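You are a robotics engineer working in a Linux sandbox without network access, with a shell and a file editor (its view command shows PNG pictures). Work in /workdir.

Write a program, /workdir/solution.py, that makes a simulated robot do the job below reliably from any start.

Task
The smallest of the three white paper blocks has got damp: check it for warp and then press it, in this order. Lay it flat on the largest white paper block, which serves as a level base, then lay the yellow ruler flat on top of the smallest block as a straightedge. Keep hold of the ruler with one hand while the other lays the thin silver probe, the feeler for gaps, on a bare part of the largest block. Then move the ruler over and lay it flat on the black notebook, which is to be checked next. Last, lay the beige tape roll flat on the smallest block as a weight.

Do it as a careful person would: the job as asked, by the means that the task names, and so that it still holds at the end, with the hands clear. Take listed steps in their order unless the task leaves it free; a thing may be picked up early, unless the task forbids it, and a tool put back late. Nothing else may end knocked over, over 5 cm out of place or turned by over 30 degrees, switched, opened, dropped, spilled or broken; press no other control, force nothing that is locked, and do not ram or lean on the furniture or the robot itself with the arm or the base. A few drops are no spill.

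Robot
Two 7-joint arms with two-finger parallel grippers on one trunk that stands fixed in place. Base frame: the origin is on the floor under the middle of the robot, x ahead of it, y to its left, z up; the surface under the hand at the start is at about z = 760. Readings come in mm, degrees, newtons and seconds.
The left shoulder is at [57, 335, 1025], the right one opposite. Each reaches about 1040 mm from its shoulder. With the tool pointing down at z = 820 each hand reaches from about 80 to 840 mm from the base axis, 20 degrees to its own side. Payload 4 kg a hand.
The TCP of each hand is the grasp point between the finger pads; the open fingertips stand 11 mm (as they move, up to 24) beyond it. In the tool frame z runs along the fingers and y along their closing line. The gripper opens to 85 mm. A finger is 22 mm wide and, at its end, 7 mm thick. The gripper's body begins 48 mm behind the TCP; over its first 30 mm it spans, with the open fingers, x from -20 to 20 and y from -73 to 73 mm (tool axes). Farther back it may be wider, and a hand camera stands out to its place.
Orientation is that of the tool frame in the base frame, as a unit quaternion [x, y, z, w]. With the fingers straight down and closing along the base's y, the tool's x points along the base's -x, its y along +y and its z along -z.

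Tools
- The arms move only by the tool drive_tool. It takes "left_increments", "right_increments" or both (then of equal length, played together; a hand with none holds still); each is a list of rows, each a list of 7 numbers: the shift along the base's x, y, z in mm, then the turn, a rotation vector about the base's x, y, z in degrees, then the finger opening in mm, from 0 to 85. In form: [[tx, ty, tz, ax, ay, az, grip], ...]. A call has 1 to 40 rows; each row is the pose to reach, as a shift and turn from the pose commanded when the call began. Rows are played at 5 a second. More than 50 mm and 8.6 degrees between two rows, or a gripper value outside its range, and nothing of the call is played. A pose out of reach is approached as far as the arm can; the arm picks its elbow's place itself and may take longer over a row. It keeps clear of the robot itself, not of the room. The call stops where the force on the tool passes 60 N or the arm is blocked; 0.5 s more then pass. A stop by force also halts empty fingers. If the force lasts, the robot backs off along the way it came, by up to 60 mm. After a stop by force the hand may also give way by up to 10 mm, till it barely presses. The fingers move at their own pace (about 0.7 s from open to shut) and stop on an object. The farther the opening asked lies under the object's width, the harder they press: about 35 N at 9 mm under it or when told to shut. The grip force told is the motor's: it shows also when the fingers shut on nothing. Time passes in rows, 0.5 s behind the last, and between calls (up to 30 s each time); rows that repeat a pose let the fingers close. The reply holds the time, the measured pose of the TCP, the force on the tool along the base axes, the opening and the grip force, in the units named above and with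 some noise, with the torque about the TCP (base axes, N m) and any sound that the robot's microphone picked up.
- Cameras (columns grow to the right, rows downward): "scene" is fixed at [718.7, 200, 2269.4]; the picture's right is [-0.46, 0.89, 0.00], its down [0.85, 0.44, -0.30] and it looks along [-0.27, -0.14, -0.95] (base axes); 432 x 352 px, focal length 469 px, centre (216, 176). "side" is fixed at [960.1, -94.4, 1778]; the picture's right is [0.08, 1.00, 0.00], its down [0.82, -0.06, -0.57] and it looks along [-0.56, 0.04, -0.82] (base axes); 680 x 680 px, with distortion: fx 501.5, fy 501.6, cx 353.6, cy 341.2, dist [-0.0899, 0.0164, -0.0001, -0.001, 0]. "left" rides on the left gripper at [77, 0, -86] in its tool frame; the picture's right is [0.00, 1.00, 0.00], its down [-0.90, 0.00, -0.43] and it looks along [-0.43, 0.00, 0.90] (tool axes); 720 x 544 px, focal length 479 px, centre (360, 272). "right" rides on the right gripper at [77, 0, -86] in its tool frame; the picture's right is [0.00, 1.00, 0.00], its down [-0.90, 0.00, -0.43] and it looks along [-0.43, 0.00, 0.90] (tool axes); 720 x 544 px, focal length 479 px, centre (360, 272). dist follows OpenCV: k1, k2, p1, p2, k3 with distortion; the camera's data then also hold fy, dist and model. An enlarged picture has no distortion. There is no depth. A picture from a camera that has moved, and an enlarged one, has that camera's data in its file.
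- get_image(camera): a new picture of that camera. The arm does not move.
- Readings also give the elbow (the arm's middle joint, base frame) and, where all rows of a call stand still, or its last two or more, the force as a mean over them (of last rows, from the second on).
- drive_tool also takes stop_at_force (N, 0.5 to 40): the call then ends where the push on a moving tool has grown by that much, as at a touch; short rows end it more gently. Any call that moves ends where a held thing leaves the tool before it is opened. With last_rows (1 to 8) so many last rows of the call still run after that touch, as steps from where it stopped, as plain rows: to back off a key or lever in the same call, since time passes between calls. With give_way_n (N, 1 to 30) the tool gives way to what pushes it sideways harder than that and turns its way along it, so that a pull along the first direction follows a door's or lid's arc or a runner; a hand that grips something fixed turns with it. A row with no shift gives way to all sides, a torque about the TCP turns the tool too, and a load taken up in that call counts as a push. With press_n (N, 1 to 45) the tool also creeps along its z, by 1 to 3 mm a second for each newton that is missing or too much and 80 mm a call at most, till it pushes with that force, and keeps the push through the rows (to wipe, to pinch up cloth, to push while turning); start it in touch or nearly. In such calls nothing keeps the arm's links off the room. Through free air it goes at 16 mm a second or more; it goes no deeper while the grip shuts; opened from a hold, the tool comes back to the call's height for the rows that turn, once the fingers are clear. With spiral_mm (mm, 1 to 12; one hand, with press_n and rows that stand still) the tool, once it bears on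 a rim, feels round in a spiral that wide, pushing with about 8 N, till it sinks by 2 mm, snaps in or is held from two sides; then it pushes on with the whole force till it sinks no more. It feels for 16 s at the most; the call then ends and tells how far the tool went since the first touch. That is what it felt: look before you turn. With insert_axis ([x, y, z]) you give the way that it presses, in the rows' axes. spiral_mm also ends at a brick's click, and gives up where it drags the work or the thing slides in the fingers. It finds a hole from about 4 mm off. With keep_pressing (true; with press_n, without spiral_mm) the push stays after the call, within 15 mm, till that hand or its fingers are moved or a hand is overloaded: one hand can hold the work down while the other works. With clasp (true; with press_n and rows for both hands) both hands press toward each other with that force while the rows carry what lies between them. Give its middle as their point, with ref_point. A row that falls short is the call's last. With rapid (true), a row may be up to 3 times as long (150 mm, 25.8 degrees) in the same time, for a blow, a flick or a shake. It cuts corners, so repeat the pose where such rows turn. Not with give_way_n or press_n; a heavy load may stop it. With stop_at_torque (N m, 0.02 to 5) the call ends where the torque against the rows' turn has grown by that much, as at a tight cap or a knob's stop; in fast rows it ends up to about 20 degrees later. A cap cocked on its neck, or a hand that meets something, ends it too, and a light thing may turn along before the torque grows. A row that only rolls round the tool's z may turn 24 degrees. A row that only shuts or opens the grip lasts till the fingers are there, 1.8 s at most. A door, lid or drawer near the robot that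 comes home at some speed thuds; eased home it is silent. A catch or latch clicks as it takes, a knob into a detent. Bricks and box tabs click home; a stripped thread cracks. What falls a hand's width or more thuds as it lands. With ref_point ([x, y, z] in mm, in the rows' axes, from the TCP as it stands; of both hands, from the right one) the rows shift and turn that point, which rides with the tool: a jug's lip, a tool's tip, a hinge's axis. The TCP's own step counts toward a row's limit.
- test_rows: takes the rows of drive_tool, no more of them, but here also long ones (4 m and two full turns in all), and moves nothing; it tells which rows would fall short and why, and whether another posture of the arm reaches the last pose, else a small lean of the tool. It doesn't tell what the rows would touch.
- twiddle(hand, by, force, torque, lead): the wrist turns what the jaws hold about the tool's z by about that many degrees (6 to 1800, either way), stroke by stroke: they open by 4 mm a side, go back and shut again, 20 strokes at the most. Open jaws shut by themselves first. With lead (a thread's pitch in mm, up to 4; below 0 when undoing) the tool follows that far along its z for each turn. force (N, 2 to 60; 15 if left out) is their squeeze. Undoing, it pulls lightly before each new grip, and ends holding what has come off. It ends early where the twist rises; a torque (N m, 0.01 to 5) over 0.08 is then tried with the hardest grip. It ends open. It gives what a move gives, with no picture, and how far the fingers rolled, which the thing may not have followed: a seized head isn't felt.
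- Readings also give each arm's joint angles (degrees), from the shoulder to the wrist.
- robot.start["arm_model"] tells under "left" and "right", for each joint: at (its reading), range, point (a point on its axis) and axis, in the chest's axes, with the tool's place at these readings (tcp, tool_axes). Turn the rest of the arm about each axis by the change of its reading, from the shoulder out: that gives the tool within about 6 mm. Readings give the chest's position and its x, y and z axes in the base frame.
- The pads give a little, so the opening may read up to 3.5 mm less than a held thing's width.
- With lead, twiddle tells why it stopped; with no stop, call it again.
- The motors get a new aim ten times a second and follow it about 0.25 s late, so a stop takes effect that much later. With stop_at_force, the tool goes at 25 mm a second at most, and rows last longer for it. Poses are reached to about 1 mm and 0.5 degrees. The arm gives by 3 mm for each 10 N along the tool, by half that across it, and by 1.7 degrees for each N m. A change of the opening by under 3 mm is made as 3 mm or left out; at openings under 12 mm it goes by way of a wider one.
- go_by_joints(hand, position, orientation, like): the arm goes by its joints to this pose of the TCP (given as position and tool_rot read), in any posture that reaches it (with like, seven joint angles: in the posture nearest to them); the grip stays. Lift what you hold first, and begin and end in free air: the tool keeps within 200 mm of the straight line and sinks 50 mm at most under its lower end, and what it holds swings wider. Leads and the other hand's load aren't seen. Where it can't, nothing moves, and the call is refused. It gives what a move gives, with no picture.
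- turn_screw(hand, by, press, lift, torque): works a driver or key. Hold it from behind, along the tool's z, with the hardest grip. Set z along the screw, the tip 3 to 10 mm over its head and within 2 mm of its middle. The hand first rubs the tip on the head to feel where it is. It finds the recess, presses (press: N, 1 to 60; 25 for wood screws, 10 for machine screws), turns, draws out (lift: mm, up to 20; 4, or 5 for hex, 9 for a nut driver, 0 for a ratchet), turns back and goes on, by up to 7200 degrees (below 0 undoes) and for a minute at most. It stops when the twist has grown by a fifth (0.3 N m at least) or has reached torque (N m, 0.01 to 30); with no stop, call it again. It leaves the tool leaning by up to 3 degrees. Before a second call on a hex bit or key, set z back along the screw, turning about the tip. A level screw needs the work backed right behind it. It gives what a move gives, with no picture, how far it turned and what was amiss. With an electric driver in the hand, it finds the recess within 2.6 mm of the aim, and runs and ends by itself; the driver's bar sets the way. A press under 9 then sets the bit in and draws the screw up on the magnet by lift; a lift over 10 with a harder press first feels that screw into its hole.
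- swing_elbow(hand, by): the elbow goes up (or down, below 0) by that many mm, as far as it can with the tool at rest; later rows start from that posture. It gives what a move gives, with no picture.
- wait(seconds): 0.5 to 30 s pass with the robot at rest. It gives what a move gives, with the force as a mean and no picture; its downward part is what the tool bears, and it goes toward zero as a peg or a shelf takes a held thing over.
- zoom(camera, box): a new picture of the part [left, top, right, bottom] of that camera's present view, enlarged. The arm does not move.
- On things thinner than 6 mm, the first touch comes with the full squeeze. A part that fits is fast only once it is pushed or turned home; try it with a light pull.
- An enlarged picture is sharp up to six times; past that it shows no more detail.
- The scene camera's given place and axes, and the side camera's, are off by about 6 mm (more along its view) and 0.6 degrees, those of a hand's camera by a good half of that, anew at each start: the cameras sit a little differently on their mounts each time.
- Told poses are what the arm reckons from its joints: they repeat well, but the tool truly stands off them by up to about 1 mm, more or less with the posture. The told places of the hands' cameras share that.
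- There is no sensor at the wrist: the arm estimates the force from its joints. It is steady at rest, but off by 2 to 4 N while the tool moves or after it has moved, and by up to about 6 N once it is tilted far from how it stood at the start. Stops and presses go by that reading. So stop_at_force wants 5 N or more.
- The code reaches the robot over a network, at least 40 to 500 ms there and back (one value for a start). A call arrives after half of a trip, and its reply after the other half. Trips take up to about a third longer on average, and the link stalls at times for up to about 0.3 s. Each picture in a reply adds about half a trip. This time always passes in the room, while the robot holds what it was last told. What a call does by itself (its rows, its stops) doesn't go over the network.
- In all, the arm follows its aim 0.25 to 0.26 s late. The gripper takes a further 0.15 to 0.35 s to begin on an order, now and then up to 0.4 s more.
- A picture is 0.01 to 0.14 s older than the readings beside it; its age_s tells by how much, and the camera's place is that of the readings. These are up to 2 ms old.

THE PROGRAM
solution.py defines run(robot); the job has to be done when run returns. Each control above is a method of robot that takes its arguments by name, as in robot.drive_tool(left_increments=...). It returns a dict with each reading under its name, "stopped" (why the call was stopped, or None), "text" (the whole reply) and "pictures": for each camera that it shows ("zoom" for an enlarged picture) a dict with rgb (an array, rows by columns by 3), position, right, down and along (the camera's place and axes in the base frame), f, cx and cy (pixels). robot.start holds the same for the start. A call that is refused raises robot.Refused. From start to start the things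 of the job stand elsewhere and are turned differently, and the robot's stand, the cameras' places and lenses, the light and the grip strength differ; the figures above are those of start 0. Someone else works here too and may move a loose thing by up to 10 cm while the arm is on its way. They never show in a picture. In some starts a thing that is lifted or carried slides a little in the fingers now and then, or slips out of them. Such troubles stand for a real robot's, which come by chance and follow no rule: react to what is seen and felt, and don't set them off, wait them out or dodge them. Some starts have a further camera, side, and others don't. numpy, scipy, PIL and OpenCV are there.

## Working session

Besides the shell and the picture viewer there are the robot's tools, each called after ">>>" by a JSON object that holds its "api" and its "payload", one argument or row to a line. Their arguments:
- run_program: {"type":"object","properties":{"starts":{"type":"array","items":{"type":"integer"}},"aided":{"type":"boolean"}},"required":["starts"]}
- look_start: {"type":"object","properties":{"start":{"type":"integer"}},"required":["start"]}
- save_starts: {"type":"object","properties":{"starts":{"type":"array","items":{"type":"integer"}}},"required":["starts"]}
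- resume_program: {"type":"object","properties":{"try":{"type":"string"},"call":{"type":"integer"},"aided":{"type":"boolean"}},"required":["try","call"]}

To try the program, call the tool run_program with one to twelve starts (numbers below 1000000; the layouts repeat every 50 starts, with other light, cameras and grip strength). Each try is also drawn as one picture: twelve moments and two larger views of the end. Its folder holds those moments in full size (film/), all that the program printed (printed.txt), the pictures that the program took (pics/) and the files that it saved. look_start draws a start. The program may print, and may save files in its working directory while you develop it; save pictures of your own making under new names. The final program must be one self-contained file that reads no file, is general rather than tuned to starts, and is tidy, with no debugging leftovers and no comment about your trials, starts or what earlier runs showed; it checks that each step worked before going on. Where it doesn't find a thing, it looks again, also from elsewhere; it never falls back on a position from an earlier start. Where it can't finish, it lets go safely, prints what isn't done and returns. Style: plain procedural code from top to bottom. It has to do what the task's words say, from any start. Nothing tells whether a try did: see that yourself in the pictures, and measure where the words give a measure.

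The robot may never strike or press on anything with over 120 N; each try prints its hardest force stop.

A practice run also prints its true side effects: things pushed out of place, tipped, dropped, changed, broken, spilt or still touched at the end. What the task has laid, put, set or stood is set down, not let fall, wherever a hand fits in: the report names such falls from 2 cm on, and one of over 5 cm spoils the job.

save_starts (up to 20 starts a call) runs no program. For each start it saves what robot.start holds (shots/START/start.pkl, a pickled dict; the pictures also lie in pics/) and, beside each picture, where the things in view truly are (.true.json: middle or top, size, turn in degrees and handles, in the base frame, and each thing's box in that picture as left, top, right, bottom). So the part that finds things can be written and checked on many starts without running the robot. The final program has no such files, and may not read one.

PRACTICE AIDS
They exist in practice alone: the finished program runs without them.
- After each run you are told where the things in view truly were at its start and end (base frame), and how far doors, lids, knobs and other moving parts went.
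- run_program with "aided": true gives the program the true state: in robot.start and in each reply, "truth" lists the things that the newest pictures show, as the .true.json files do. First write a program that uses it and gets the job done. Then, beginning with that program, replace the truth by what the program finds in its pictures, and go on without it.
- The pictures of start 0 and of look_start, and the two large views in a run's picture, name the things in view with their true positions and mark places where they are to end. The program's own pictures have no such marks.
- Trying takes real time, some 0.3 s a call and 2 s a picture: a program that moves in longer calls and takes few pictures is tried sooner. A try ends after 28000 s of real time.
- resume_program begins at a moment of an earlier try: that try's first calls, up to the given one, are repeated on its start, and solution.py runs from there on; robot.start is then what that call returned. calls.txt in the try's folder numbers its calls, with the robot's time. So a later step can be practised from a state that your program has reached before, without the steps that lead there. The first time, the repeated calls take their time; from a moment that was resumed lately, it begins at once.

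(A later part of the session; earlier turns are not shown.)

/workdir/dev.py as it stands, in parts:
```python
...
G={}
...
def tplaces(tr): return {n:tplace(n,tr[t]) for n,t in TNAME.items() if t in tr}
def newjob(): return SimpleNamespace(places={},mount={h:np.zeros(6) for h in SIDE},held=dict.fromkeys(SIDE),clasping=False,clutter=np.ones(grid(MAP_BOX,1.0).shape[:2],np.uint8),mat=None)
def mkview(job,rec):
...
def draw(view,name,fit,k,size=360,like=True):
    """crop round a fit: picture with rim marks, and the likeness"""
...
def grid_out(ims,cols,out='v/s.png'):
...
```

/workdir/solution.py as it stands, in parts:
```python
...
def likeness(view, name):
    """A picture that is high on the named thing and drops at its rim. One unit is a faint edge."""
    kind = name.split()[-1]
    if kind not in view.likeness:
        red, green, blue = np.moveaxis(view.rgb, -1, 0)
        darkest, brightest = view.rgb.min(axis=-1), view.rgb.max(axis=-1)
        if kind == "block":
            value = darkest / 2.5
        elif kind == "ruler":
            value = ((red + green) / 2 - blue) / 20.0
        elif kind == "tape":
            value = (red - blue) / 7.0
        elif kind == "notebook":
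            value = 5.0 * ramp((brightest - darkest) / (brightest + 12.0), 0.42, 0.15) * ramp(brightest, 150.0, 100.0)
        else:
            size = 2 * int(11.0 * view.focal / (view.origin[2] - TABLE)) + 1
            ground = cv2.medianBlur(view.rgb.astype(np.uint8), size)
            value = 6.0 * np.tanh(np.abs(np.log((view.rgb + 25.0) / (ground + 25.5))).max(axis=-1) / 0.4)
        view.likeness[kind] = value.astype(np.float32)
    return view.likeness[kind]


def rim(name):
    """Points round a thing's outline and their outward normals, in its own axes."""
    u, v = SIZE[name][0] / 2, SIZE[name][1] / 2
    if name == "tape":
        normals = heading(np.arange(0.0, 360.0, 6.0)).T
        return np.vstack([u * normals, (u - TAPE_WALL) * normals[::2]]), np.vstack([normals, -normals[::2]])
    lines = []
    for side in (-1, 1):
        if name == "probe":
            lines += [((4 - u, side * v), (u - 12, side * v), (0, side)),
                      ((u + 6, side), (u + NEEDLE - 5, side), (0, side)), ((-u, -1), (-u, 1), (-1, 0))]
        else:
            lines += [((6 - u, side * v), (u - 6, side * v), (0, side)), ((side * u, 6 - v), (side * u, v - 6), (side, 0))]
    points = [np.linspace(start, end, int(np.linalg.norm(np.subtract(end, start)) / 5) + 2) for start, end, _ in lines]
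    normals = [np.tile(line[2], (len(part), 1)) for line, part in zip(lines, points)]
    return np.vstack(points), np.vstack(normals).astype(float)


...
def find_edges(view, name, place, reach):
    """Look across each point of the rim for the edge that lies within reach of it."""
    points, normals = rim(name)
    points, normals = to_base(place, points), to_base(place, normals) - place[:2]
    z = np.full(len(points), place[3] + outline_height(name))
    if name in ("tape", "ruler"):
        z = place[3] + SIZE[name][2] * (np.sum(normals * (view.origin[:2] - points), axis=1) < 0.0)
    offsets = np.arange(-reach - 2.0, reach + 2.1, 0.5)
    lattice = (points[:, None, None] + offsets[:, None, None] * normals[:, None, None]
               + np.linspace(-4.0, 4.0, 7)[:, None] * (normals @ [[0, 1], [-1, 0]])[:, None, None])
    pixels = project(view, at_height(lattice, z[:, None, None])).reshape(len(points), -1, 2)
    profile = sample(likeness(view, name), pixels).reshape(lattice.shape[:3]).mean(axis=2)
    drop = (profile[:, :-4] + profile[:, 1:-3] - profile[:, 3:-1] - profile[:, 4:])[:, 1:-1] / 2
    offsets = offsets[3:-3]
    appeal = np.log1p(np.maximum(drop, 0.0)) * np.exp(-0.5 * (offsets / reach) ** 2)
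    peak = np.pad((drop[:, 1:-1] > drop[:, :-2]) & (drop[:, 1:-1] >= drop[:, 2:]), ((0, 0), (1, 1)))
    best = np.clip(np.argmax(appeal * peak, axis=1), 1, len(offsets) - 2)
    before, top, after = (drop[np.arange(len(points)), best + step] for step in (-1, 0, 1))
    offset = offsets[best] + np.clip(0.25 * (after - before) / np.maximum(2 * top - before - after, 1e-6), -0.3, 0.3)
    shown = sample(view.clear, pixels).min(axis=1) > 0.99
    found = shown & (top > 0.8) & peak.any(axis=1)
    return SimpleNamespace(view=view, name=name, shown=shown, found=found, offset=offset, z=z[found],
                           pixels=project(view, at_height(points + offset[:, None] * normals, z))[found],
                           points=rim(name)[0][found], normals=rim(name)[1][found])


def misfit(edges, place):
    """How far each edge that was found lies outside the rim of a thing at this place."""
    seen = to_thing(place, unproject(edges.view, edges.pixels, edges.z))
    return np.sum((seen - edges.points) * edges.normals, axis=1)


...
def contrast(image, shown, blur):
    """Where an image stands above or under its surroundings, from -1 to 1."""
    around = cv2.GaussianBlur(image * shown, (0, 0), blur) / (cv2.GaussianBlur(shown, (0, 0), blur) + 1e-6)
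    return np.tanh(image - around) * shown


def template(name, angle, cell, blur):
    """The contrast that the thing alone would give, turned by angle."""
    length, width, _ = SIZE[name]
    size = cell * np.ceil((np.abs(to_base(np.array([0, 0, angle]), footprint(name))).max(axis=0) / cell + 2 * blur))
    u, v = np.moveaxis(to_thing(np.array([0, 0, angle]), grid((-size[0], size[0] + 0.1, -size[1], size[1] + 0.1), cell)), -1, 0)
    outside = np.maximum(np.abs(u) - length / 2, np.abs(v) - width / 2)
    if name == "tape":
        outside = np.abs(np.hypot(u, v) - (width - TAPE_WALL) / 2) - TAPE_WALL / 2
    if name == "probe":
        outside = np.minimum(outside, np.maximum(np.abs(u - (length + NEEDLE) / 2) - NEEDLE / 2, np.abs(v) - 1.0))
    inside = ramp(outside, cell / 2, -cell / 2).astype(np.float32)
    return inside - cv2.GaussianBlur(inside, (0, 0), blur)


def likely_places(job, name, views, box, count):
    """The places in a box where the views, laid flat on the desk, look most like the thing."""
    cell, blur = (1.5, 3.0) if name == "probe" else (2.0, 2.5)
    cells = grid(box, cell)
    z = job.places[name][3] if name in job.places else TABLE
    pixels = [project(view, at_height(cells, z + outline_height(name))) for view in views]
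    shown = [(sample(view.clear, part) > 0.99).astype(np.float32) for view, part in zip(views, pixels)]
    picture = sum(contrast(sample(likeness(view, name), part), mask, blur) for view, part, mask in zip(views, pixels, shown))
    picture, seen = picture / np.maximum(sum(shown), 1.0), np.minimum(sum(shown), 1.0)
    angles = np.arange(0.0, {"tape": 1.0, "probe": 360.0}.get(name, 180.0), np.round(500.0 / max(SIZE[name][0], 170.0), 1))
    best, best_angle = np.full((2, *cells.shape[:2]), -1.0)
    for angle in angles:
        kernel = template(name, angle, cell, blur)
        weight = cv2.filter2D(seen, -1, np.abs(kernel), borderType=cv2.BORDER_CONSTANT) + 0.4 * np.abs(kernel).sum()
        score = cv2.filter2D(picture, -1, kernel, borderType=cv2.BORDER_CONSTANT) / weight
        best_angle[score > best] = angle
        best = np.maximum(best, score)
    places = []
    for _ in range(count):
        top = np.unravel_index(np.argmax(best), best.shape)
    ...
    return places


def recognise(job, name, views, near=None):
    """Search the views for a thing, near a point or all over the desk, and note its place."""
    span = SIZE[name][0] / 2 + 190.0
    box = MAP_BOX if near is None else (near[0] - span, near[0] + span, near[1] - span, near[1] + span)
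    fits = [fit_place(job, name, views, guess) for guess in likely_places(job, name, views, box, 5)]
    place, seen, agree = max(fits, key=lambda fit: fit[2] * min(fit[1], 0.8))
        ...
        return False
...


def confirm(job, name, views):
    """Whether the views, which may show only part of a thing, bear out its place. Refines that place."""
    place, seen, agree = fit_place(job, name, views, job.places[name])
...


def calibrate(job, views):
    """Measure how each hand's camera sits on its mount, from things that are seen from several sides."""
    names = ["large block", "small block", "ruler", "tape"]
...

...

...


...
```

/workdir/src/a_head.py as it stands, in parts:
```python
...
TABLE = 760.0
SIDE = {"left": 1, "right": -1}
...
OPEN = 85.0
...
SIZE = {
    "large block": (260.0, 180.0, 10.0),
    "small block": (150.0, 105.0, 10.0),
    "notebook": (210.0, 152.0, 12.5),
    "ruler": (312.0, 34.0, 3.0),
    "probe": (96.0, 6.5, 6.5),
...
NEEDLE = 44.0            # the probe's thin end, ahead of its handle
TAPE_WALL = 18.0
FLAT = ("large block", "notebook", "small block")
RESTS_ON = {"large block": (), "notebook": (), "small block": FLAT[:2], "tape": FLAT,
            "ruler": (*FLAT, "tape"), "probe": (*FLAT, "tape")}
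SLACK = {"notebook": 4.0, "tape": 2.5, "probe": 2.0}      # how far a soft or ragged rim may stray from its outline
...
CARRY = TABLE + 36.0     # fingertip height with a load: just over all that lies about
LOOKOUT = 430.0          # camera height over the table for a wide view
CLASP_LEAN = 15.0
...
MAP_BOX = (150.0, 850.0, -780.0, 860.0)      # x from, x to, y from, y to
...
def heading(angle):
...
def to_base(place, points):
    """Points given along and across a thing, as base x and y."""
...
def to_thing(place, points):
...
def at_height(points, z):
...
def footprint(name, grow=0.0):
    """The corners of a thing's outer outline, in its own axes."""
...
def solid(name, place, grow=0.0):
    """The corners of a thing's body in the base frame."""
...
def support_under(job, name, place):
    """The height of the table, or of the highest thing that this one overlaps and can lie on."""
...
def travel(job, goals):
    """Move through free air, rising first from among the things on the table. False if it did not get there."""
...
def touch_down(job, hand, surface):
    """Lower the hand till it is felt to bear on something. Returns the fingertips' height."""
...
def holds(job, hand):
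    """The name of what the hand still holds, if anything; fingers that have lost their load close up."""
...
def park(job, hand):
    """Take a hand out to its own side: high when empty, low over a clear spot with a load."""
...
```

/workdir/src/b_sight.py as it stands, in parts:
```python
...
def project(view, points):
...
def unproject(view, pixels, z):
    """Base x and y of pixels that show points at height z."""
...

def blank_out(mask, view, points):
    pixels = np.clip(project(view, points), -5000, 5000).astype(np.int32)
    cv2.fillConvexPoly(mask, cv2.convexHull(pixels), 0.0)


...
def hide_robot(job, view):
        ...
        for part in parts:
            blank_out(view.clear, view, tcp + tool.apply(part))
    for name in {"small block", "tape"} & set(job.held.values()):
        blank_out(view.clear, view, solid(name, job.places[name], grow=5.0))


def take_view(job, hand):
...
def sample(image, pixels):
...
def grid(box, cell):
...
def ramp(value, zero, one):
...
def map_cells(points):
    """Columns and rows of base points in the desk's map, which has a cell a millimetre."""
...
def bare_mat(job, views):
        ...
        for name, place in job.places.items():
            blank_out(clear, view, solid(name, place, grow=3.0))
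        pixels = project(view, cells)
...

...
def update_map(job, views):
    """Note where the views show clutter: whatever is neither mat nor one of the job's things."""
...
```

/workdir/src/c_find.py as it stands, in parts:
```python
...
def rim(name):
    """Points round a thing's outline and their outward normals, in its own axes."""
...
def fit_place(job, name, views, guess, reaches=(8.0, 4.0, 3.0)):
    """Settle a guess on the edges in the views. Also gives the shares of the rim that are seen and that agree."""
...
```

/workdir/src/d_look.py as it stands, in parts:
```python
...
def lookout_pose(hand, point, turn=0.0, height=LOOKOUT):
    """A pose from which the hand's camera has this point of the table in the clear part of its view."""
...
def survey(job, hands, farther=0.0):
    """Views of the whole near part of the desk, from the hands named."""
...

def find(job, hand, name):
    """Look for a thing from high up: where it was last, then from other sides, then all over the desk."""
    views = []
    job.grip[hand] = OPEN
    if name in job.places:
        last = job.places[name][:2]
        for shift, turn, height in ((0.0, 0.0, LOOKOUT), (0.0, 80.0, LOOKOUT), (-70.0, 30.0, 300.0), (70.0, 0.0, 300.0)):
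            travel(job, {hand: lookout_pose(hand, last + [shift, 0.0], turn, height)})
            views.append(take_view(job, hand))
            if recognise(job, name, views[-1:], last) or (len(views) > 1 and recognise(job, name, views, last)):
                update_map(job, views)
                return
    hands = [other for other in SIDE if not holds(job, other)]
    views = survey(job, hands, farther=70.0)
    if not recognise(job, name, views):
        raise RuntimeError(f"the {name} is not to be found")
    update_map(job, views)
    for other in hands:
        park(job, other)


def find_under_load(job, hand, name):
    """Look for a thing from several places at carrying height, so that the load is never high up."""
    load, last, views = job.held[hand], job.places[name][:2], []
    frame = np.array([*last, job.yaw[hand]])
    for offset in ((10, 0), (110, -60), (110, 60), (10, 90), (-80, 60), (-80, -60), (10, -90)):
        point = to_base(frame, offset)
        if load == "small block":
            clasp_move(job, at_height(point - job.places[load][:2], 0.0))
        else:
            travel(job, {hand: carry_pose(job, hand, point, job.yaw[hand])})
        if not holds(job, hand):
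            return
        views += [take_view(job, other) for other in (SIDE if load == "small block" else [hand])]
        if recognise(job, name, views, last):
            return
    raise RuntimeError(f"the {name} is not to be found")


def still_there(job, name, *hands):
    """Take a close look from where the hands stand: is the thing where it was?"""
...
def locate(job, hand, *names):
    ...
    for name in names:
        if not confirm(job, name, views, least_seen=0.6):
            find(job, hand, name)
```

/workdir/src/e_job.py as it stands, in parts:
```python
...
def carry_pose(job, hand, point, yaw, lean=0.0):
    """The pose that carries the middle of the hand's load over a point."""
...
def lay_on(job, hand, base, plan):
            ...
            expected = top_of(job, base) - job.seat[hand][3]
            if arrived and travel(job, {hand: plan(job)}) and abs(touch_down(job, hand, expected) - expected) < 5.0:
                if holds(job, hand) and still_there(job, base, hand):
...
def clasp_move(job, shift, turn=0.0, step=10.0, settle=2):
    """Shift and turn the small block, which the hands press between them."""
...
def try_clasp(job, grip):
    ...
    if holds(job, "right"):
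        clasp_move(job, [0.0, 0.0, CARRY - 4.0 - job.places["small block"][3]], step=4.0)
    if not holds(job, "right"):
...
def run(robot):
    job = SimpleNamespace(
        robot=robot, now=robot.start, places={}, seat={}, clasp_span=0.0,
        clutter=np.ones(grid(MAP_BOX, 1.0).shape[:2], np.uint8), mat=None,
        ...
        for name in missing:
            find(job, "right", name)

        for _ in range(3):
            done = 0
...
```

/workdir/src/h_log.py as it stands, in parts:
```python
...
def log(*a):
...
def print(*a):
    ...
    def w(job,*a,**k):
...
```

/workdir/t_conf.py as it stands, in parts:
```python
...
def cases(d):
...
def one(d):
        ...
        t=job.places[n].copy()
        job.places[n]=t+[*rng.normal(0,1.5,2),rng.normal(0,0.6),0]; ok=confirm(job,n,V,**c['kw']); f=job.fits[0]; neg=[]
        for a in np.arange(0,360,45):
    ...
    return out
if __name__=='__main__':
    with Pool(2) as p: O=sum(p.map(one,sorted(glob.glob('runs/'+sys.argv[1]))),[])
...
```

```bash
cd /workdir && cat > t_side.py <<'E'
from t_conf import *
def worst(n,f):
    pts,nr=rim(n); key=np.round(nr@[1,2]) if n!='tape' else np.zeros(len(nr)); w=[1.0]
    for k in np.unique(key):
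        m=key==k
        if f.S[:,m].sum()>=4: w.append(f.A[:,m].sum()/f.S[:,m].sum())
    return min(w)
def one(d):
    rng=np.random.default_rng(0); out=[]
    for key,job,V,n,c in cases(d):
        t=job.places[n].copy()
        f=fit_place(job,n,V,t+[*rng.normal(0,1.5,2),rng.normal(0,0.6),0]); neg=[]
        for a in np.arange(0,360,45):
            g=fit_place(job,n,V,t+[*(rng.uniform(30,90)*heading(t[2]+a+rng.normal(0,4))),rng.normal(0,1.5),0]); neg.append((g.agree,worst(n,g)))
        k=int(np.argmin((f.A.sum(1)+1)/(f.S.sum(1)+1))); im=draw(V[k],n,f,k,300); cv2.putText(im,f"{d[14:]} v{c['views'][k]} s{f.seen:.2f} a{f.agree:.2f} w{worst(n,f):.2f}",(3,14),0,0.5,(255,0,255),1)
        out.append((key,f.agree,worst(n,f),neg,im))
    return out
if __name__=='__main__':
    with Pool(2) as p: O=sum(p.map(one,sorted(glob.glob('runs/'+sys.argv[1]))),[])
    K=defaultdict(list)
    for o in O: K[o[0]].append(o)
    for k in sorted(K):
        L=K[k]; neg=np.array(sum((o[3] for o in L),[]))
        print(' '.join(map(str,k)).ljust(52),'worst',np.round(sorted(o[2] for o in L)[:4],2),'false',[int(((neg[:,0]>0.65)&(neg[:,1]>t)).sum()) for t in (-1,0.2,0.35,0.5)],len(neg))
    grid_out([o[4] for o in sorted(O,key=lambda o:o[2]+o[1])[:15]],3)
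E
time python3 t_side.py '010*'
```

```text
large block carry_to_large_block hi small block 760  worst [1. 1. 1. 1.] false [13, 11, 10, 10] 64
large block lay_on hi probe 760                      worst [1. 1. 1. 1.] false [15, 15, 15, 15] 64
large block lay_on lo probe 760                      worst [1. 1. 1. 1.] false [14, 14, 14, 12] 64
large block locate hi None 760                       worst [1. 1. 1. 1.] false [15, 6, 5, 3] 136
notebook lay_on hi ruler 760                         worst [0.93 0.96 0.97 1.  ] false [21, 14, 14, 14] 120
notebook lay_on lo ruler 760                         worst [0.99] false [1, 1, 1, 1] 8
notebook locate hi None 760                          worst [0.41 0.57 0.73 0.79] false [1, 0, 0, 0] 80
probe check_for_warp hi None 770                     worst [0.81 0.83 0.88 0.92] false [14, 9, 9, 9] 64
probe locate hi None 770                             worst [0.5  0.52 0.58 0.58] false [1, 1, 1, 1] 64
probe slide_free hi None 784                         worst [1. 1.] false [0, 0, 0, 0] 16
probe try_pinch hi None 760                          worst [0.99 0.99 0.99 0.99] false [7, 3, 3, 3] 64
probe try_pinch hi None 784                          worst [1.] false [2, 2, 2, 2] 8
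probe try_pinch lo None 760                          worst [0.98 0.98 1.   1.  ] false [5, 1, 1, 1] 64
probe try_pinch lo None 784                          worst [1.] false [0, 0, 0, 0] 8
ruler locate hi None 772                             worst [0.5  0.88 0.98 0.99] false [15, 0, 0, 0] 64
ruler slide_free hi None 760                         worst [0.93] false [2, 0, 0, 0] 8
ruler slide_free hi None 772                         worst [1. 1.] false [4, 0, 0, 0] 16
ruler try_pinch hi None 760                          worst [1. 1. 1. 1.] false [19, 5, 4, 4] 80
ruler try_pinch hi None 772                          worst [1. 1.] false [4, 2, 2, 2] 16
ruler try_pinch lo None 760                          worst [1. 1. 1. 1.] false [19, 19, 19, 19] 80
ruler try_pinch lo None 772                          worst [1. 1.] false [3, 2, 2, 1] 16
small block lay_on hi ruler 770                      worst [1. 1. 1. 1.] false [22, 21, 20, 20] 64
small block lay_on hi tape 770                       worst [1. 1. 1. 1.] false [38, 36, 34, 31] 144
small block lay_on lo ruler 770                      worst [0.09 0.3  0.83 1.  ] false [21, 20, 16, 15] 64
small block locate hi None 770                       worst [0.72 0.8  0.85 1.  ] false [10, 7, 7, 4] 192
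small block try_clasp hi None 760                    worst [0.74 0.85 0.87 0.88] false [14, 9, 6, 1] 72
small block try_clasp lo None 760                    worst [0.92 0.97 0.98 0.99] false [11, 10, 10, 9] 64
tape locate hi None 780                              worst [0.97 0.98 0.98 0.99] false [0, 0, 0, 0] 64
tape try_pinch hi None 760                           worst [0.85 0.98 0.98 0.99] false [0, 0, 0, 0] 64
tape try_pinch lo None 760                           worst [0.8  0.81 0.94 0.95] false [1, 1, 1, 1] 64
real	0m19.265s
user	0m36.091s
sys	0m0.207s
```

View /workdir/v/s.png

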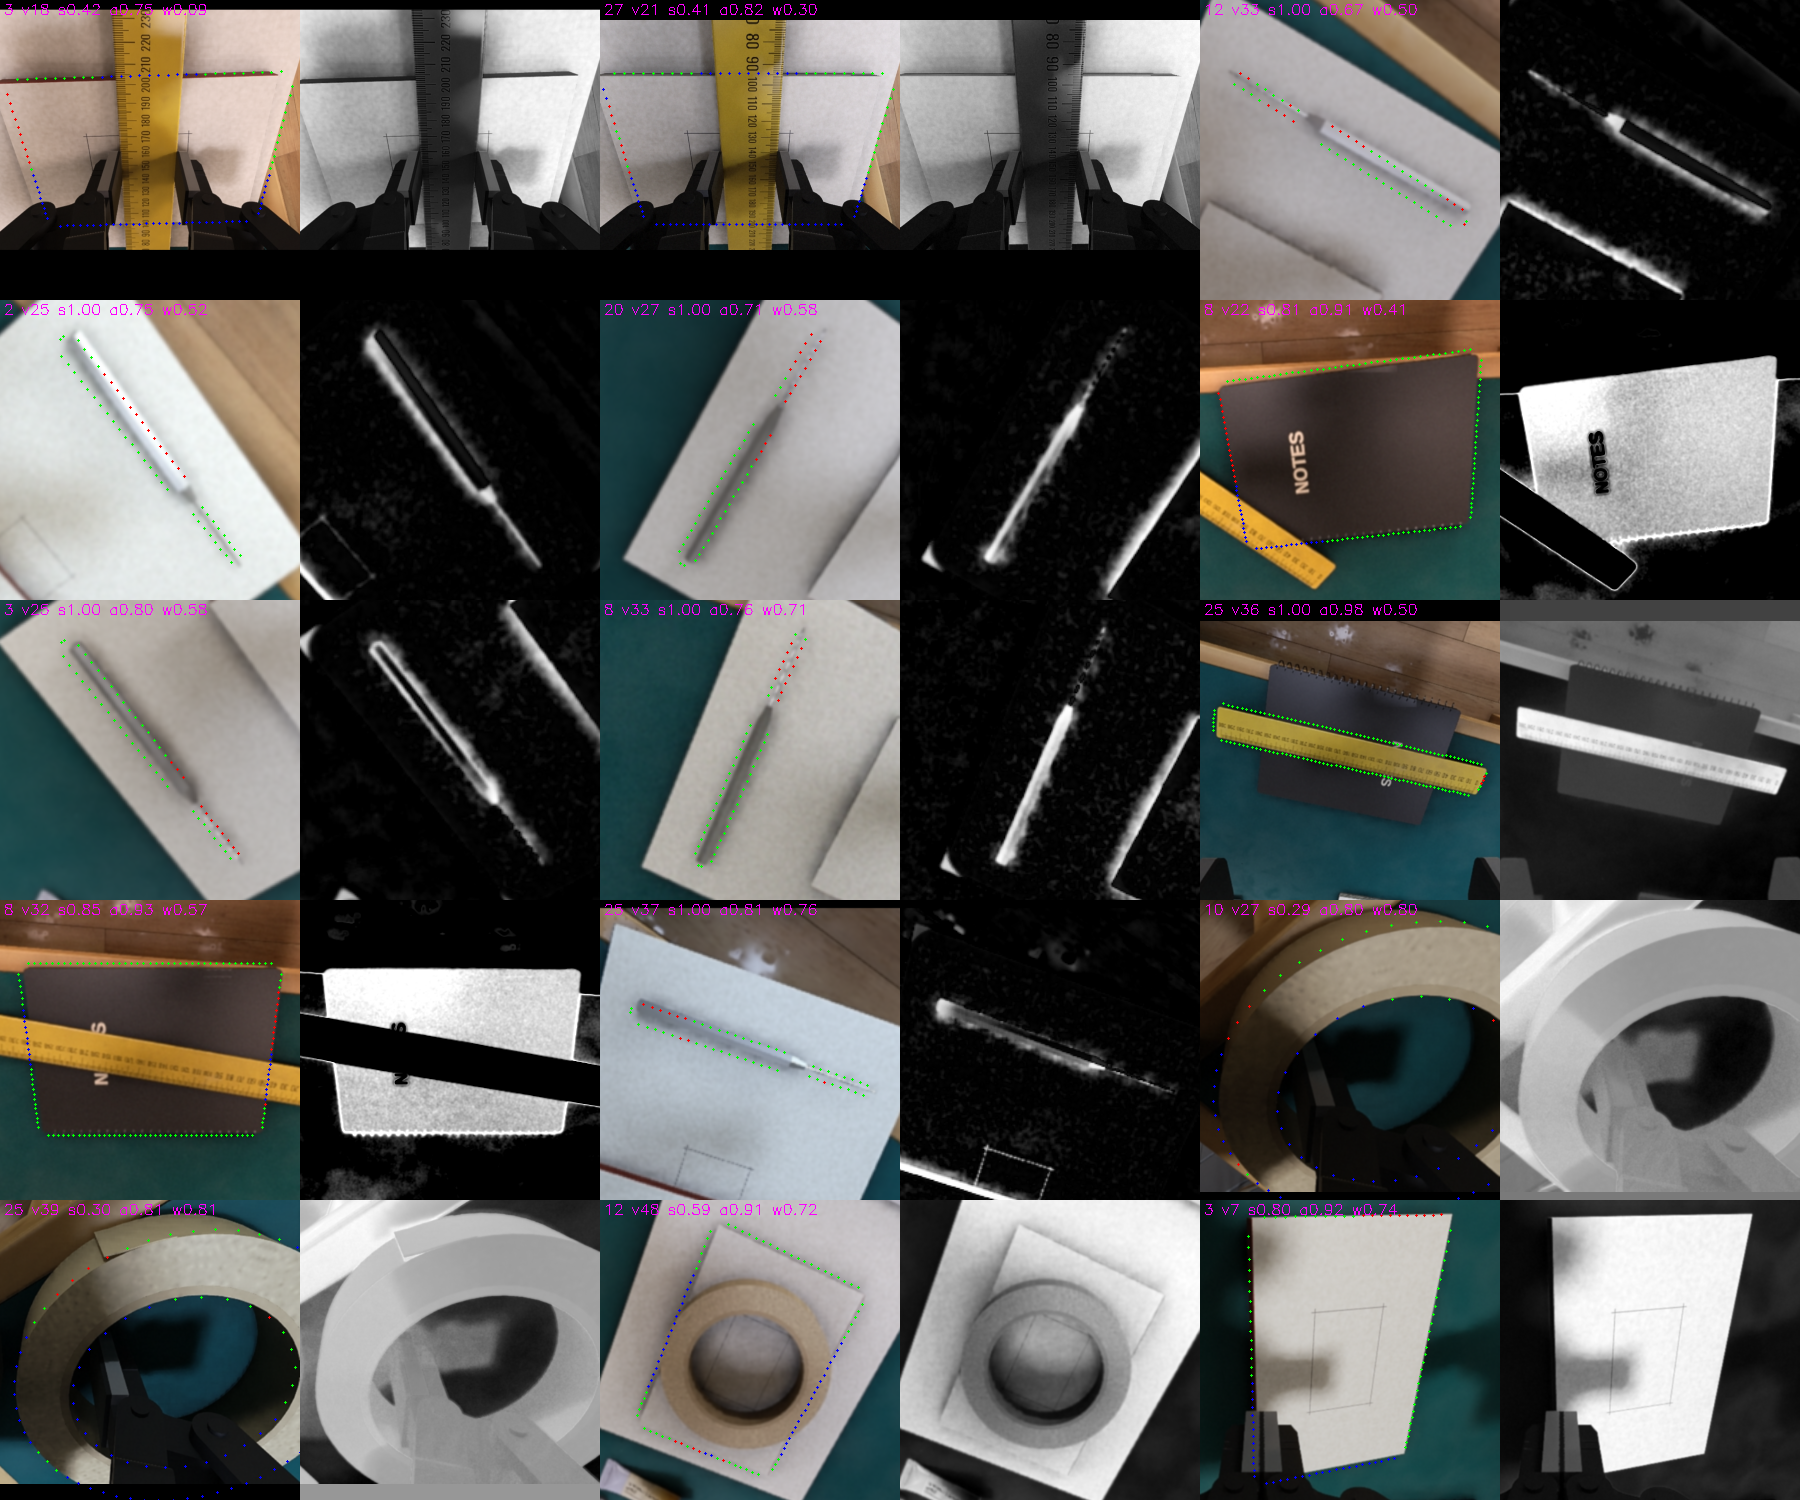

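```bash
cd /workdir && cat > src/c_find.py <<'E'


# ------------------------------------------------------- recognising things

def thin_ridges(job, view):
    """Narrow streaks that are lighter than the mat, or lighter or darker than the large block's paper."""
    darkest = view.rgb.min(axis=-1)
    pixels_per_mm = view.focal / (view.origin[2] - TABLE)
    ground = cv2.medianBlur(darkest.astype(np.uint8), 2 * int(11.0 * pixels_per_mm) + 1)
    lighter = np.log((darkest + 8.0) / (ground + 8.5))
    paper = np.zeros_like(darkest)
    for block, grow, value in (("large block", -3.0, 1.0), ("small block", 6.0, 0.0), ("small block", -3.0, 1.0)):
        if block in job.places:
            cover(paper, view, solid(block, job.places[block], grow), value)
    on_paper = cv2.morphologyEx(np.abs(lighter) * paper, cv2.MORPH_CLOSE, np.ones((2 * int(2.5 * pixels_per_mm) + 1,) * 2))
    return 6.0 * np.tanh(np.maximum(lighter / 1.5, on_paper / 0.3))


def likeness(job, view, name):
    """A picture that is high on the named thing and drops at its rim. One unit is a faint edge."""
    kind = name.split()[-1]
    if kind not in view.likeness:
        red, green, blue = np.moveaxis(view.rgb, -1, 0)
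        darkest, brightest = view.rgb.min(axis=-1), view.rgb.max(axis=-1)
        if kind == "block":
            value = darkest / 2.5
        elif kind == "ruler":
            value = ((red + green) / 2 - blue) / 20.0
        elif kind == "tape":
            value = 30.0 * (red - blue) / (red + blue + 30.0)
        elif kind == "notebook":
            value = 5.0 * ramp((brightest - darkest) / (brightest + 12.0), 0.42, 0.15) * ramp(brightest, 150.0, 100.0)
        else:
            value = thin_ridges(job, view)
        view.likeness[kind] = value.astype(np.float32)
    return view.likeness[kind]


def telling(job, view, name, z):
    """The parts of a picture in which other known things neither hide nor mimic a thing lying at height z."""
    clear = view.clear.copy()
    if name == "small block" and z > TABLE + 5.0:
        fringe = np.ones_like(clear)
        cover(fringe, view, solid("large block", job.places["large block"], grow=15.0), 0.0)
        cover(fringe, view, solid("large block", job.places["large block"], grow=-2.5)[4:], 1.0)
        clear *= fringe
    for other, place in job.places.items():
        if name in RESTS_ON[other] and place[3] > z + 2.0 and other not in job.held.values():
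            cover(clear, view, solid(other, place, grow=1.0), 0.0)
    return clear


def rim(name):
    """Points round a thing's outline and their outward normals, in its own axes."""
    u, v = SIZE[name][0] / 2, SIZE[name][1] / 2
    if name == "tape":
        normals = heading(np.arange(0.0, 360.0, 6.0)).T
        return np.vstack([u * normals, (u - TAPE_WALL) * normals[::2]]), np.vstack([normals, -normals[::2]])
    lines = []
    for side in (-1, 1):
        if name == "probe":
            lines += [((4 - u, side * v), (u - 12, side * v), (0, side)),
                      ((u + 6, side), (u + NEEDLE - 5, side), (0, side)), ((-u, -1), (-u, 1), (-1, 0))]
        else:
            lines += [((6 - u, side * v), (u - 6, side * v), (0, side)), ((side * u, 6 - v), (side * u, v - 6), (side, 0))]
    points = [np.linspace(start, end, int(np.linalg.norm(np.subtract(end, start)) / 5) + 2) for start, end, _ in lines]
    normals = [np.tile(line[2], (len(part), 1)) for line, part in zip(lines, points)]
    return np.vstack(points), np.vstack(normals).astype(float)


def outline_height(name):
    return SIZE[name][2] / (2 if name in ("probe", "notebook", "ruler") else 1)


def find_edges(job, view, name, place, reach):
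    """Look across each point of the rim for the edge that lies within reach of it."""
    own_points, own_normals = rim(name)
    points, normals = to_base(place, own_points), to_base(place, own_normals) - place[:2]
    z = np.full(len(points), place[3] + outline_height(name))
    if name in ("tape", "ruler", "notebook"):
        z = place[3] + SIZE[name][2] * (np.sum(normals * (view.origin[:2] - points), axis=1) < 0.0)
    offsets = np.arange(-reach - 2.0, reach + 2.1, 0.5)
    lattice = (points[:, None, None] + offsets[:, None, None] * normals[:, None, None]
               + np.linspace(-4.0, 4.0, 7)[:, None] * (normals @ [[0, 1], [-1, 0]])[:, None, None])
    pixels = project(view, at_height(lattice, z[:, None, None])).reshape(len(points), -1, 2)
    profile = sample(likeness(job, view, name), pixels).reshape(lattice.shape[:3]).mean(axis=2)
    drop = (profile[:, :-4] + profile[:, 1:-3] - profile[:, 3:-1] - profile[:, 4:])[:, 1:-1] / 2
    offsets = offsets[3:-3]
    appeal = np.log1p(np.maximum(drop, 0.0)) * np.exp(-0.5 * (offsets / reach) ** 2)
    peak = np.pad((drop[:, 1:-1] > drop[:, :-2]) & (drop[:, 1:-1] >= drop[:, 2:]), ((0, 0), (1, 1)))
    best = np.clip(np.argmax(appeal * peak, axis=1), 1, len(offsets) - 2)
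    before, top, after = (drop[np.arange(len(points)), best + step] for step in (-1, 0, 1))
    offset = offsets[best] + np.clip(0.25 * (after - before) / np.maximum(2 * top - before - after, 1e-6), -0.3, 0.3)
    shown = sample(telling(job, view, name, place[3]), pixels).min(axis=1) > 0.99
    found = shown & (top > 0.8) & peak.any(axis=1)
    return SimpleNamespace(view=view, shown=shown, found=found, offset=offset, z=z[found],
                           pixels=project(view, at_height(points + offset[:, None] * normals, z))[found],
                           points=own_points[found], normals=own_normals[found])


def misfit(edges, place):
    """How far each edge that was found lies outside the rim of a thing at this place."""
    seen = to_thing(place, unproject(edges.view, edges.pixels, edges.z))
    return np.sum((seen - edges.points) * edges.normals, axis=1)


def fit_place(job, name, views, guess, reaches=(8.0, 4.0, 3.0)):
    """Settle a guess on the edges in the views, and tell how well they bear it out.

    seen is the share of the rim that is in view, agree the share of that on which an edge lies,
    worst the same for the poorest side, and pinned whether edges fix the thing along both its axes.
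    """
    place, leeway = np.array(guess, float), np.array([30.0, 30.0, 20.0, 1.8])
    for reach in reaches:
        place[3] = support_under(job, name, place)
        edges = [find_edges(job, view, name, place, reach) for view in views]

        def residuals(change):
            moved, swell = place + [*change[:3], 0.0], change[3]
            return np.concatenate([misfit(part, moved) - swell for part in edges] + [0.3 * change[:3], [swell] * 3])

        change = least_squares(residuals, np.zeros(4), bounds=(-leeway, leeway), loss="cauchy", f_scale=reach / 4, max_nfev=30).x
        place[:3] += change[:3] * [1.0, 1.0, name != "tape"]
    slack = SLACK.get(name, 1.6)
    edges = [find_edges(job, view, name, place, slack + 2.5) for view in views]
    shown = sum(part.shown * 1.0 for part in edges)
    agree = sum(part.found / (1.0 + ((part.offset - change[3]) / slack) ** 4) for part in edges)
    normals = rim(name)[1]
    sides = [side for side in (normals @ heading(np.arange(0, 360, 90)) > 0.7).T if shown[side].sum() >= 4]
    return SimpleNamespace(place=place, seen=np.mean(shown > 0), agree=agree.sum() / max(shown.sum(), 1.0),
                           worst=min([1.0] + [agree[side].sum() / shown[side].sum() for side in sides]),
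                           pinned=(np.minimum(agree, 1.0) @ normals ** 2).min() > 5.0)


def contrast(image, shown, blur):
    """Where an image stands above or under its surroundings, from -1 to 1."""
    around = cv2.GaussianBlur(image * shown, (0, 0), blur) / (cv2.GaussianBlur(shown, (0, 0), blur) + 1e-6)
    return np.tanh(image - around) * shown


def template(name, angle, cell, blur):
    """The contrast that the thing alone would give, turned by angle."""
    length, width, _ = SIZE[name]
    turned = np.array([0.0, 0.0, angle])
    size = cell * np.ceil(np.abs(to_base(turned, footprint(name))).max(axis=0) / cell + 2 * blur)
    u, v = np.moveaxis(to_thing(turned, grid((-size[0], size[0] + 0.1, -size[1], size[1] + 0.1), cell)), -1, 0)
    outside = np.maximum(np.abs(u) - length / 2, np.abs(v) - width / 2)
    if name == "tape":
        outside = np.abs(np.hypot(u, v) - (width - TAPE_WALL) / 2) - TAPE_WALL / 2
    if name == "probe":
        outside = np.minimum(outside, np.maximum(np.abs(u - (length + NEEDLE) / 2) - NEEDLE / 2, np.abs(v) - 1.0))
    inside = ramp(outside, cell / 2, -cell / 2).astype(np.float32)
    return inside - cv2.GaussianBlur(inside, (0, 0), blur)


def likely_places(job, name, views, box, cell, count, turned=True):
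    """The places in a box where the views, laid flat on the desk, look most like the thing."""
    cells, blur = grid(box, cell), 2.5
    z = job.places[name][3] if name in job.places else TABLE
    pixels = [project(view, at_height(cells, z + outline_height(name))) for view in views]
    shown = [(sample(telling(job, view, name, z), part) > 0.99).astype(np.float32) for view, part in zip(views, pixels)]
    picture = sum(contrast(sample(likeness(job, view, name), part), mask, blur) for view, part, mask in zip(views, pixels, shown))
    picture, seen = picture / np.maximum(sum(shown), 1.0), np.minimum(sum(shown), 1.0)
    span = (0.0, {"tape": 1.0, "probe": 360.0}.get(name, 180.0)) if turned else job.places[name][2] + [-12.0, 12.0]
    best, best_angle = np.full((2, *cells.shape[:2]), -1.0)
    for angle in np.arange(*span, 250.0 * cell / max(SIZE[name][0], 140.0)):
        kernel = template(name, angle, cell, blur)
        weight = cv2.filter2D(seen, -1, np.abs(kernel), borderType=cv2.BORDER_CONSTANT) + 0.4 * np.abs(kernel).sum()
        score = cv2.filter2D(picture, -1, kernel, borderType=cv2.BORDER_CONSTANT) / weight
        best_angle[score > best] = angle
        best = np.maximum(best, score)
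    best[sample(job.mat, map_cells(cells)) == 0] = -1.0
    if not turned:
        best[np.linalg.norm(cells - job.places[name][:2], axis=-1) > 125.0] = -1.0
    places = []
    for _ in range(count):
        top = np.unravel_index(np.argmax(best), best.shape)
        places.append(np.array([*cells[top], best_angle[top], z]))
        best[np.linalg.norm(cells - cells[top], axis=-1) < 20.0] = -1.0
    return places


def convincing(job, name, fit):
    """Whether enough of the rim agrees. Less is asked where edges are faint, and after false alarms."""
    faint = name == "tape" or (name in ("small block", "probe") and fit.place[3] > TABLE)
    bar = max(0.45, (0.62 if faint else 0.8) - 0.12 * job.false_alarms[name])
    return fit.agree > bar and fit.worst > bar - 0.58


def recognise(job, name, views, near=None, in_part=False):
    """Search the views for a thing, near a point or all over the desk, and note its place.

    With in_part a corner of it is enough, provided that it has hardly turned.
    """
    span = SIZE[name][0] / 2 + 190.0
    box = MAP_BOX if near is None else (near[0] - span, near[0] + span, near[1] - span, near[1] + span)
    guesses = likely_places(job, name, views, box, 1.5 if name == "probe" else 2.5, 8, turned=not in_part)
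    fits = [fit_place(job, name, views, guess) for guess in guesses]
    fit = max(fits, key=lambda fit: fit.agree ** 2 * min(fit.seen, 0.8))
    job.hunch[name] = fit.place[:2]
    known = job.places.get(name)
    unmoved = known is not None and np.linalg.norm(fit.place[:2] - known[:2]) < 6.0
    job.false_alarms[name] += unmoved and fit.pinned
    enough = fit.pinned if in_part else fit.seen > (0.45 if name in FLAT and known is not None else 0.75)
    if enough and convincing(job, name, fit):
        job.places[name] = fit.place
        return True
    return False


def confirm(job, name, views, least_seen=0.0):
    """Whether the views, which may show only part of a thing, bear out its place. Refines that place."""
    fit = fit_place(job, name, views, job.places[name])
    if fit.seen < least_seen or not convincing(job, name, fit):
        return False
    job.places[name] = fit.place
    return True


def sightings(job, name, views):
    """A thing's rough place and its edges, fitted to each view alone, in the views that show it well."""
    options = []
    for guess in likely_places(job, name, views, MAP_BOX, 4.0, 3):
        fits = [(view, fit_place(job, name, [view], guess, (14.0, 8.0, 4.0, 3.0))) for view in views]
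        options.append([(view, fit) for view, fit in fits if fit.seen > 0.35 and fit.agree > 0.75])
    merits = [max([0.0] + [fit.seen * fit.agree for _, fit in option]) for option in options]
    if max(merits) < 0.7:
        return None, []
    option = options[int(np.argmax(merits))]
    return option[0][1].place, [find_edges(job, view, name, fit.place, 3.0) for view, fit in option]


def calibrate(job, views):
    """Measure how each hand's camera sits on its mount, from things that are seen from several sides."""
    seen = [sightings(job, name, views) for name in ("large block", "small block", "ruler", "tape")]
    seen = [(place, parts) for place, parts in seen if parts]
    spread = np.tile([1.5, 1.5, 1.5, 0.15, 0.15, 0.15], 2)

    def residuals(values, soften):
        job.mount["left"][:], job.mount["right"][:] = values[:6], values[6:12]
        misfits = [soften(misfit(edges, place + [*change[:3], 0.0]) - change[3])
                   for (place, parts), change in zip(seen, values[12:].reshape(-1, 4)) for edges in parts]
        return np.concatenate(misfits + [values[:12] / spread, 0.01 * values[12:]])

    values = np.zeros(12 + 4 * len(seen))
    for soften in (np.arcsinh, np.tanh):
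        values = least_squares(residuals, values, args=(soften,), max_nfev=20).x
    residuals(values, np.tanh)
E
python3 - <<'E'
p='/workdir/src/b_sight.py'; s=open(p).read()
s=s.replace('''def blank_out(mask, view, points):
    pixels = np.clip(project(view, points), -5000, 5000).astype(np.int32)
    cv2.fillConvexPoly(mask, cv2.convexHull(pixels), 0.0)''','''def cover(mask, view, points, value):
    """Fill the part of a picture that the body with these corners covers."""
    pixels = np.clip(project(view, points), -5000, 5000).astype(np.int32)
    cv2.fillConvexPoly(mask, cv2.convexHull(pixels), value)''')
s=s.replace('blank_out(view.clear, view, tcp + tool.apply(part))','cover(view.clear, view, tcp + tool.apply(part), 0.0)')
s=s.replace('blank_out(view.clear, view, solid(name, job.places[name], grow=5.0))','cover(view.clear, view, solid(name, job.places[name], grow=5.0), 0.0)')
s=s.replace('blank_out(clear, view, solid(name, place, grow=3.0))','cover(clear, view, solid(name, place, grow=3.0), 0.0)')
open(p,'w').write(s)
p='/workdir/src/d_look.py'; s=open(p).read()
old=s[s.index('def find(job'):s.index('def still_there')]
new='''def find(job, hand, name):
    """Look for a thing from high up: where it should be, then from other sides, then all over the desk."""
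    job.grip[hand] = OPEN
    last, views = job.places[name][:2] if name in job.places else job.hunch[name], []
    for shift, turn, height in ((0.0, 0.0, LOOKOUT), (0.0, 80.0, LOOKOUT), (-70.0, 30.0, 300.0), (70.0, 0.0, 300.0)):
        travel(job, {hand: lookout_pose(hand, last + [shift, 0.0], turn, height)})
        views.append(take_view(job, hand))
        if recognise(job, name, views[-1:], last) or (len(views) > 1 and recognise(job, name, views, last)):
            update_map(job, views)
            return
    hands = [other for other in SIDE if not holds(job, other)]
    views = survey(job, hands, farther=70.0)
    if not recognise(job, name, views):
        raise RuntimeError(f"the {name} is not to be found")
    update_map(job, views)
    for other in hands:
        park(job, other)


def shift_load(job, hand, point, rise=0.0):
    """Bring the middle of the load over a point, at carrying height or somewhat above it."""
    if job.held[hand] == "small block":
        place = job.places["small block"]
        clasp_move(job, at_height(point - place[:2], CLASP_CARRY + rise - place[3]))
    else:
        tcp, yaw, lean = carry_pose(job, hand, point, job.yaw[hand])
        travel(job, {hand: (tcp + [0.0, 0.0, rise], yaw, lean)})


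def find_under_load(job, hand, name):
    """Look for a thing from several places at carrying height, and from high up only if that fails."""
    hands = list(SIDE) if job.held[hand] == "small block" else [hand]
    last, views = job.places[name][:2], []
    frame = np.array([*last, job.yaw[hand]])
    for along, aside, rise in ((90, -50, 0), (90, 50, 0), (0, 80, 0), (-70, 50, 0), (-70, -50, 0), (0, -80, 0), (60, 0, 220)):
        shift_load(job, hand, to_base(frame, (along, aside)), rise)
        if not holds(job, hand):
            return
        views += [take_view(job, looking) for looking in hands]
        if rise:
            found = recognise(job, name, views[-len(hands):], last) or recognise(job, name, views, last)
            shift_load(job, hand, last)
        else:
            found = recognise(job, name, views, last, in_part=True)
        if found:
            return
    raise RuntimeError(f"the {name} is not to be found")


'''
s=s.replace(old,new).replace('least_seen=0.6','least_seen=0.45')
open(p,'w').write(s)
p='/workdir/src/a_head.py'; s=open(p).read()
s=s.replace('LOOKOUT = 430','CLASP_CARRY = CARRY - 4.0\nLOOKOUT = 430'); open(p,'w').write(s)
p='/workdir/src/e_job.py'; s=open(p).read()
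s=s.replace('CARRY - 4.0 - job.places["small block"][3]','CLASP_CARRY - job.places["small block"][3]')
s=s.replace('places={}, seat={}, clasp_span=0.0,','places={}, hunch={}, false_alarms=dict.fromkeys(SIZE, 0), seat={}, clasp_span=0.0,')
s=s.replace('''            find(job, "right", name)

        for _ in range(3)''','''            hand = "left" if job.hunch[name][1] > 0.0 else "right"
            find(job, hand, name)
            park(job, hand)

        for _ in range(3)''')
s=s.replace('''            if arrived and travel(job, {hand: plan(job)}) and abs(touch_down(job, hand, expected) - expected) < 5.0:''','''            sag = 14.0 if job.held[hand] == "tape" else 5.0
            if arrived and travel(job, {hand: plan(job)}) and -5.0 < touch_down(job, hand, expected) - expected < sag:''')
open(p,'w').write(s)
p='/workdir/dev.py'; s=open(p).read()
s=s.replace('SimpleNamespace(places={},','SimpleNamespace(places={},hunch={},false_alarms=dict.fromkeys(SIZE,0),')
s+='''
_fit=G['fit_place']; FITS=[]
def fit_place(job,name,views,*a):
    f=_fit(job,name,views,*a); sl=SLACK.get(name,1.6); f.edges=[find_edges(job,v,name,f.place,sl+2.5) for v in views]
    f.S=np.array([e.shown for e in f.edges]); f.A=np.array([e.found&(np.abs(e.offset-np.clip(np.median(np.r_[e.offset[e.found],0]),-1.8,1.8))<sl) for e in f.edges]); f.score=0; f.swell=0
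    FITS.append(f); job.fits=FITS; return f
G['fit_place']=fit_place
_rec=G['recognise']; _con=G['confirm']
def recognise(*a,**k): FITS.clear(); return _rec(*a,**k)
def confirm(*a,**k): FITS.clear(); return _con(*a,**k)
'''
open(p,'w').write(s)
p='/workdir/t_conf.py'; s=open(p).read()
s=s.replace("**c['kw']","least_seen=0.45*bool(c['kw'])"); open(p,'w').write(s)
E
time python3 t_conf.py '010*'
```

```text
large block carry_to_large_block hi small block 760  pass 8/8 seen>=0.08 agree [1. 1. 1.] err 3.3 0.4 | false 9/64 a90 1.00 
large block lay_on hi probe 760                      pass 8/8 seen>=0.09 agree [1. 1. 1.] err 1.5 0.4 | false 10/64 a90 0.87 
large block lay_on lo probe 760                      pass 8/8 seen>=0.07 agree [1. 1. 1.] err 2.0 0.4 | false 9/64 a90 0.85 
large block locate hi None 760                       pass 17/17 seen>=0.78 agree [1. 1. 1.] err 0.9 0.3 | false 2/136 a90 0.67 
notebook lay_on hi ruler 760                         pass 15/15 seen>=0.12 agree [0.97 0.98 0.99] err 4.9 0.9 | false 14/120 a90 0.98 
notebook lay_on lo ruler 760                         pass 1/1 seen>=0.20 agree [1.] err 1.9 0.2 | false 1/8 a90 0.71 
notebook locate hi None 760                          pass 10/10 seen>=0.81 agree [0.91 0.93 0.95] err 3.9 0.7 | false 0/80 a90 0.52 
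probe check_for_warp hi None 770                     pass 8/8 seen>=0.32 agree [0.82 0.85 0.95] err 5.8 4.4 | false 8/64 a90 0.77 
probe locate hi None 770                             pass 6/8 seen>=1.00 agree [0.53 0.6  0.66] err 3.6 1.9 | false 1/64 a90 0.43 [('start12', 33), ('start25', 37)]
probe slide_free hi None 784                         pass 2/2 seen>=0.48 agree [1. 1.] err 2.4 0.6 | false 0/16 a90 0.40 
probe try_pinch hi None 760                          pass 8/8 seen>=0.46 agree [0.99 0.99 1.  ] err 3.6 0.7 | false 2/64 a90 0.67 
probe try_pinch hi None 784                          pass 1/1 seen>=0.36 agree [1.] err 1.8 0.2 | false 1/8 a90 0.83 
probe try_pinch lo None 760                          pass 8/8 seen>=0.21 agree [0.99 0.99 1.  ] err 5.6 2.5 | false 1/64 a90 0.39 
probe try_pinch lo None 784                          pass 1/1 seen>=0.21 agree [1.] err 1.7 0.4 | false 0/8 a90 0.16 
ruler locate hi None 772                             pass 8/8 seen>=0.90 agree [0.94 0.98 0.99] err 2.1 0.6 | false 0/64 a90 0.84 
ruler slide_free hi None 760                         pass 1/1 seen>=0.70 agree [0.96] err 0.8 0.4 | false 0/8 a90 0.90 
ruler slide_free hi None 772                         pass 2/2 seen>=0.63 agree [1. 1.] err 0.6 0.5 | false 0/16 a90 0.93 
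ruler try_pinch hi None 760                          pass 10/10 seen>=0.71 agree [1. 1. 1.] err 4.2 0.5 | false 5/80 a90 0.94 
ruler try_pinch hi None 772                          pass 2/2 seen>=0.62 agree [1. 1.] err 1.9 0.1 | false 2/16 a90 0.96 
ruler try_pinch lo None 760                          pass 10/10 seen>=0.21 agree [1. 1. 1.] err 4.1 0.5 | false 19/80 a90 1.00 
ruler try_pinch lo None 772                          pass 2/2 seen>=0.15 agree [1. 1.] err 1.7 0.1 | false 2/16 a90 0.87 
small block lay_on hi ruler 770                      pass 8/8 seen>=0.29 agree [1. 1. 1.] err 2.6 0.6 | false 28/64 a90 0.99 
small block lay_on hi tape 770                       pass 18/18 seen>=0.03 agree [0.67 1.   1.  ] err 3.6 1.4 | false 37/144 a90 1.00 
small block lay_on lo ruler 770                      pass 8/8 seen>=0.27 agree [1. 1. 1.] err 2.1 0.6 | false 23/64 a90 0.92 
small block locate hi None 770                       pass 23/24 seen>=0.42 agree [0.91 0.93 0.95] err 1.3 0.5 | false 10/192 a90 0.61 [('start10', 30)]
small block try_clasp hi None 760                    pass 9/9 seen>=0.80 agree [0.92 0.95 0.96] err 1.4 0.5 | false 3/72 a90 0.72 
small block try_clasp lo None 760                    pass 8/8 seen>=0.34 agree [0.95 0.98 0.98] err 2.0 1.0 | false 5/64 a90 0.76 
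tape locate hi None 780                              pass 8/8 seen>=1.00 agree [0.97 0.98 0.98] err 1.3 0.0 | false 0/64 a90 0.13 
tape try_pinch hi None 760                           pass 8/8 seen>=0.70 agree [0.85 0.98 0.98] err 1.9 0.0 | false 0/64 a90 0.24 
tape try_pinch lo None 760                           pass 8/8 seen>=0.24 agree [0.8  0.81 0.94] err 2.1 0.0 | false 1/64 a90 0.31 
real	0m24.060s
user	0m45.630s
sys	0m0.169s
```

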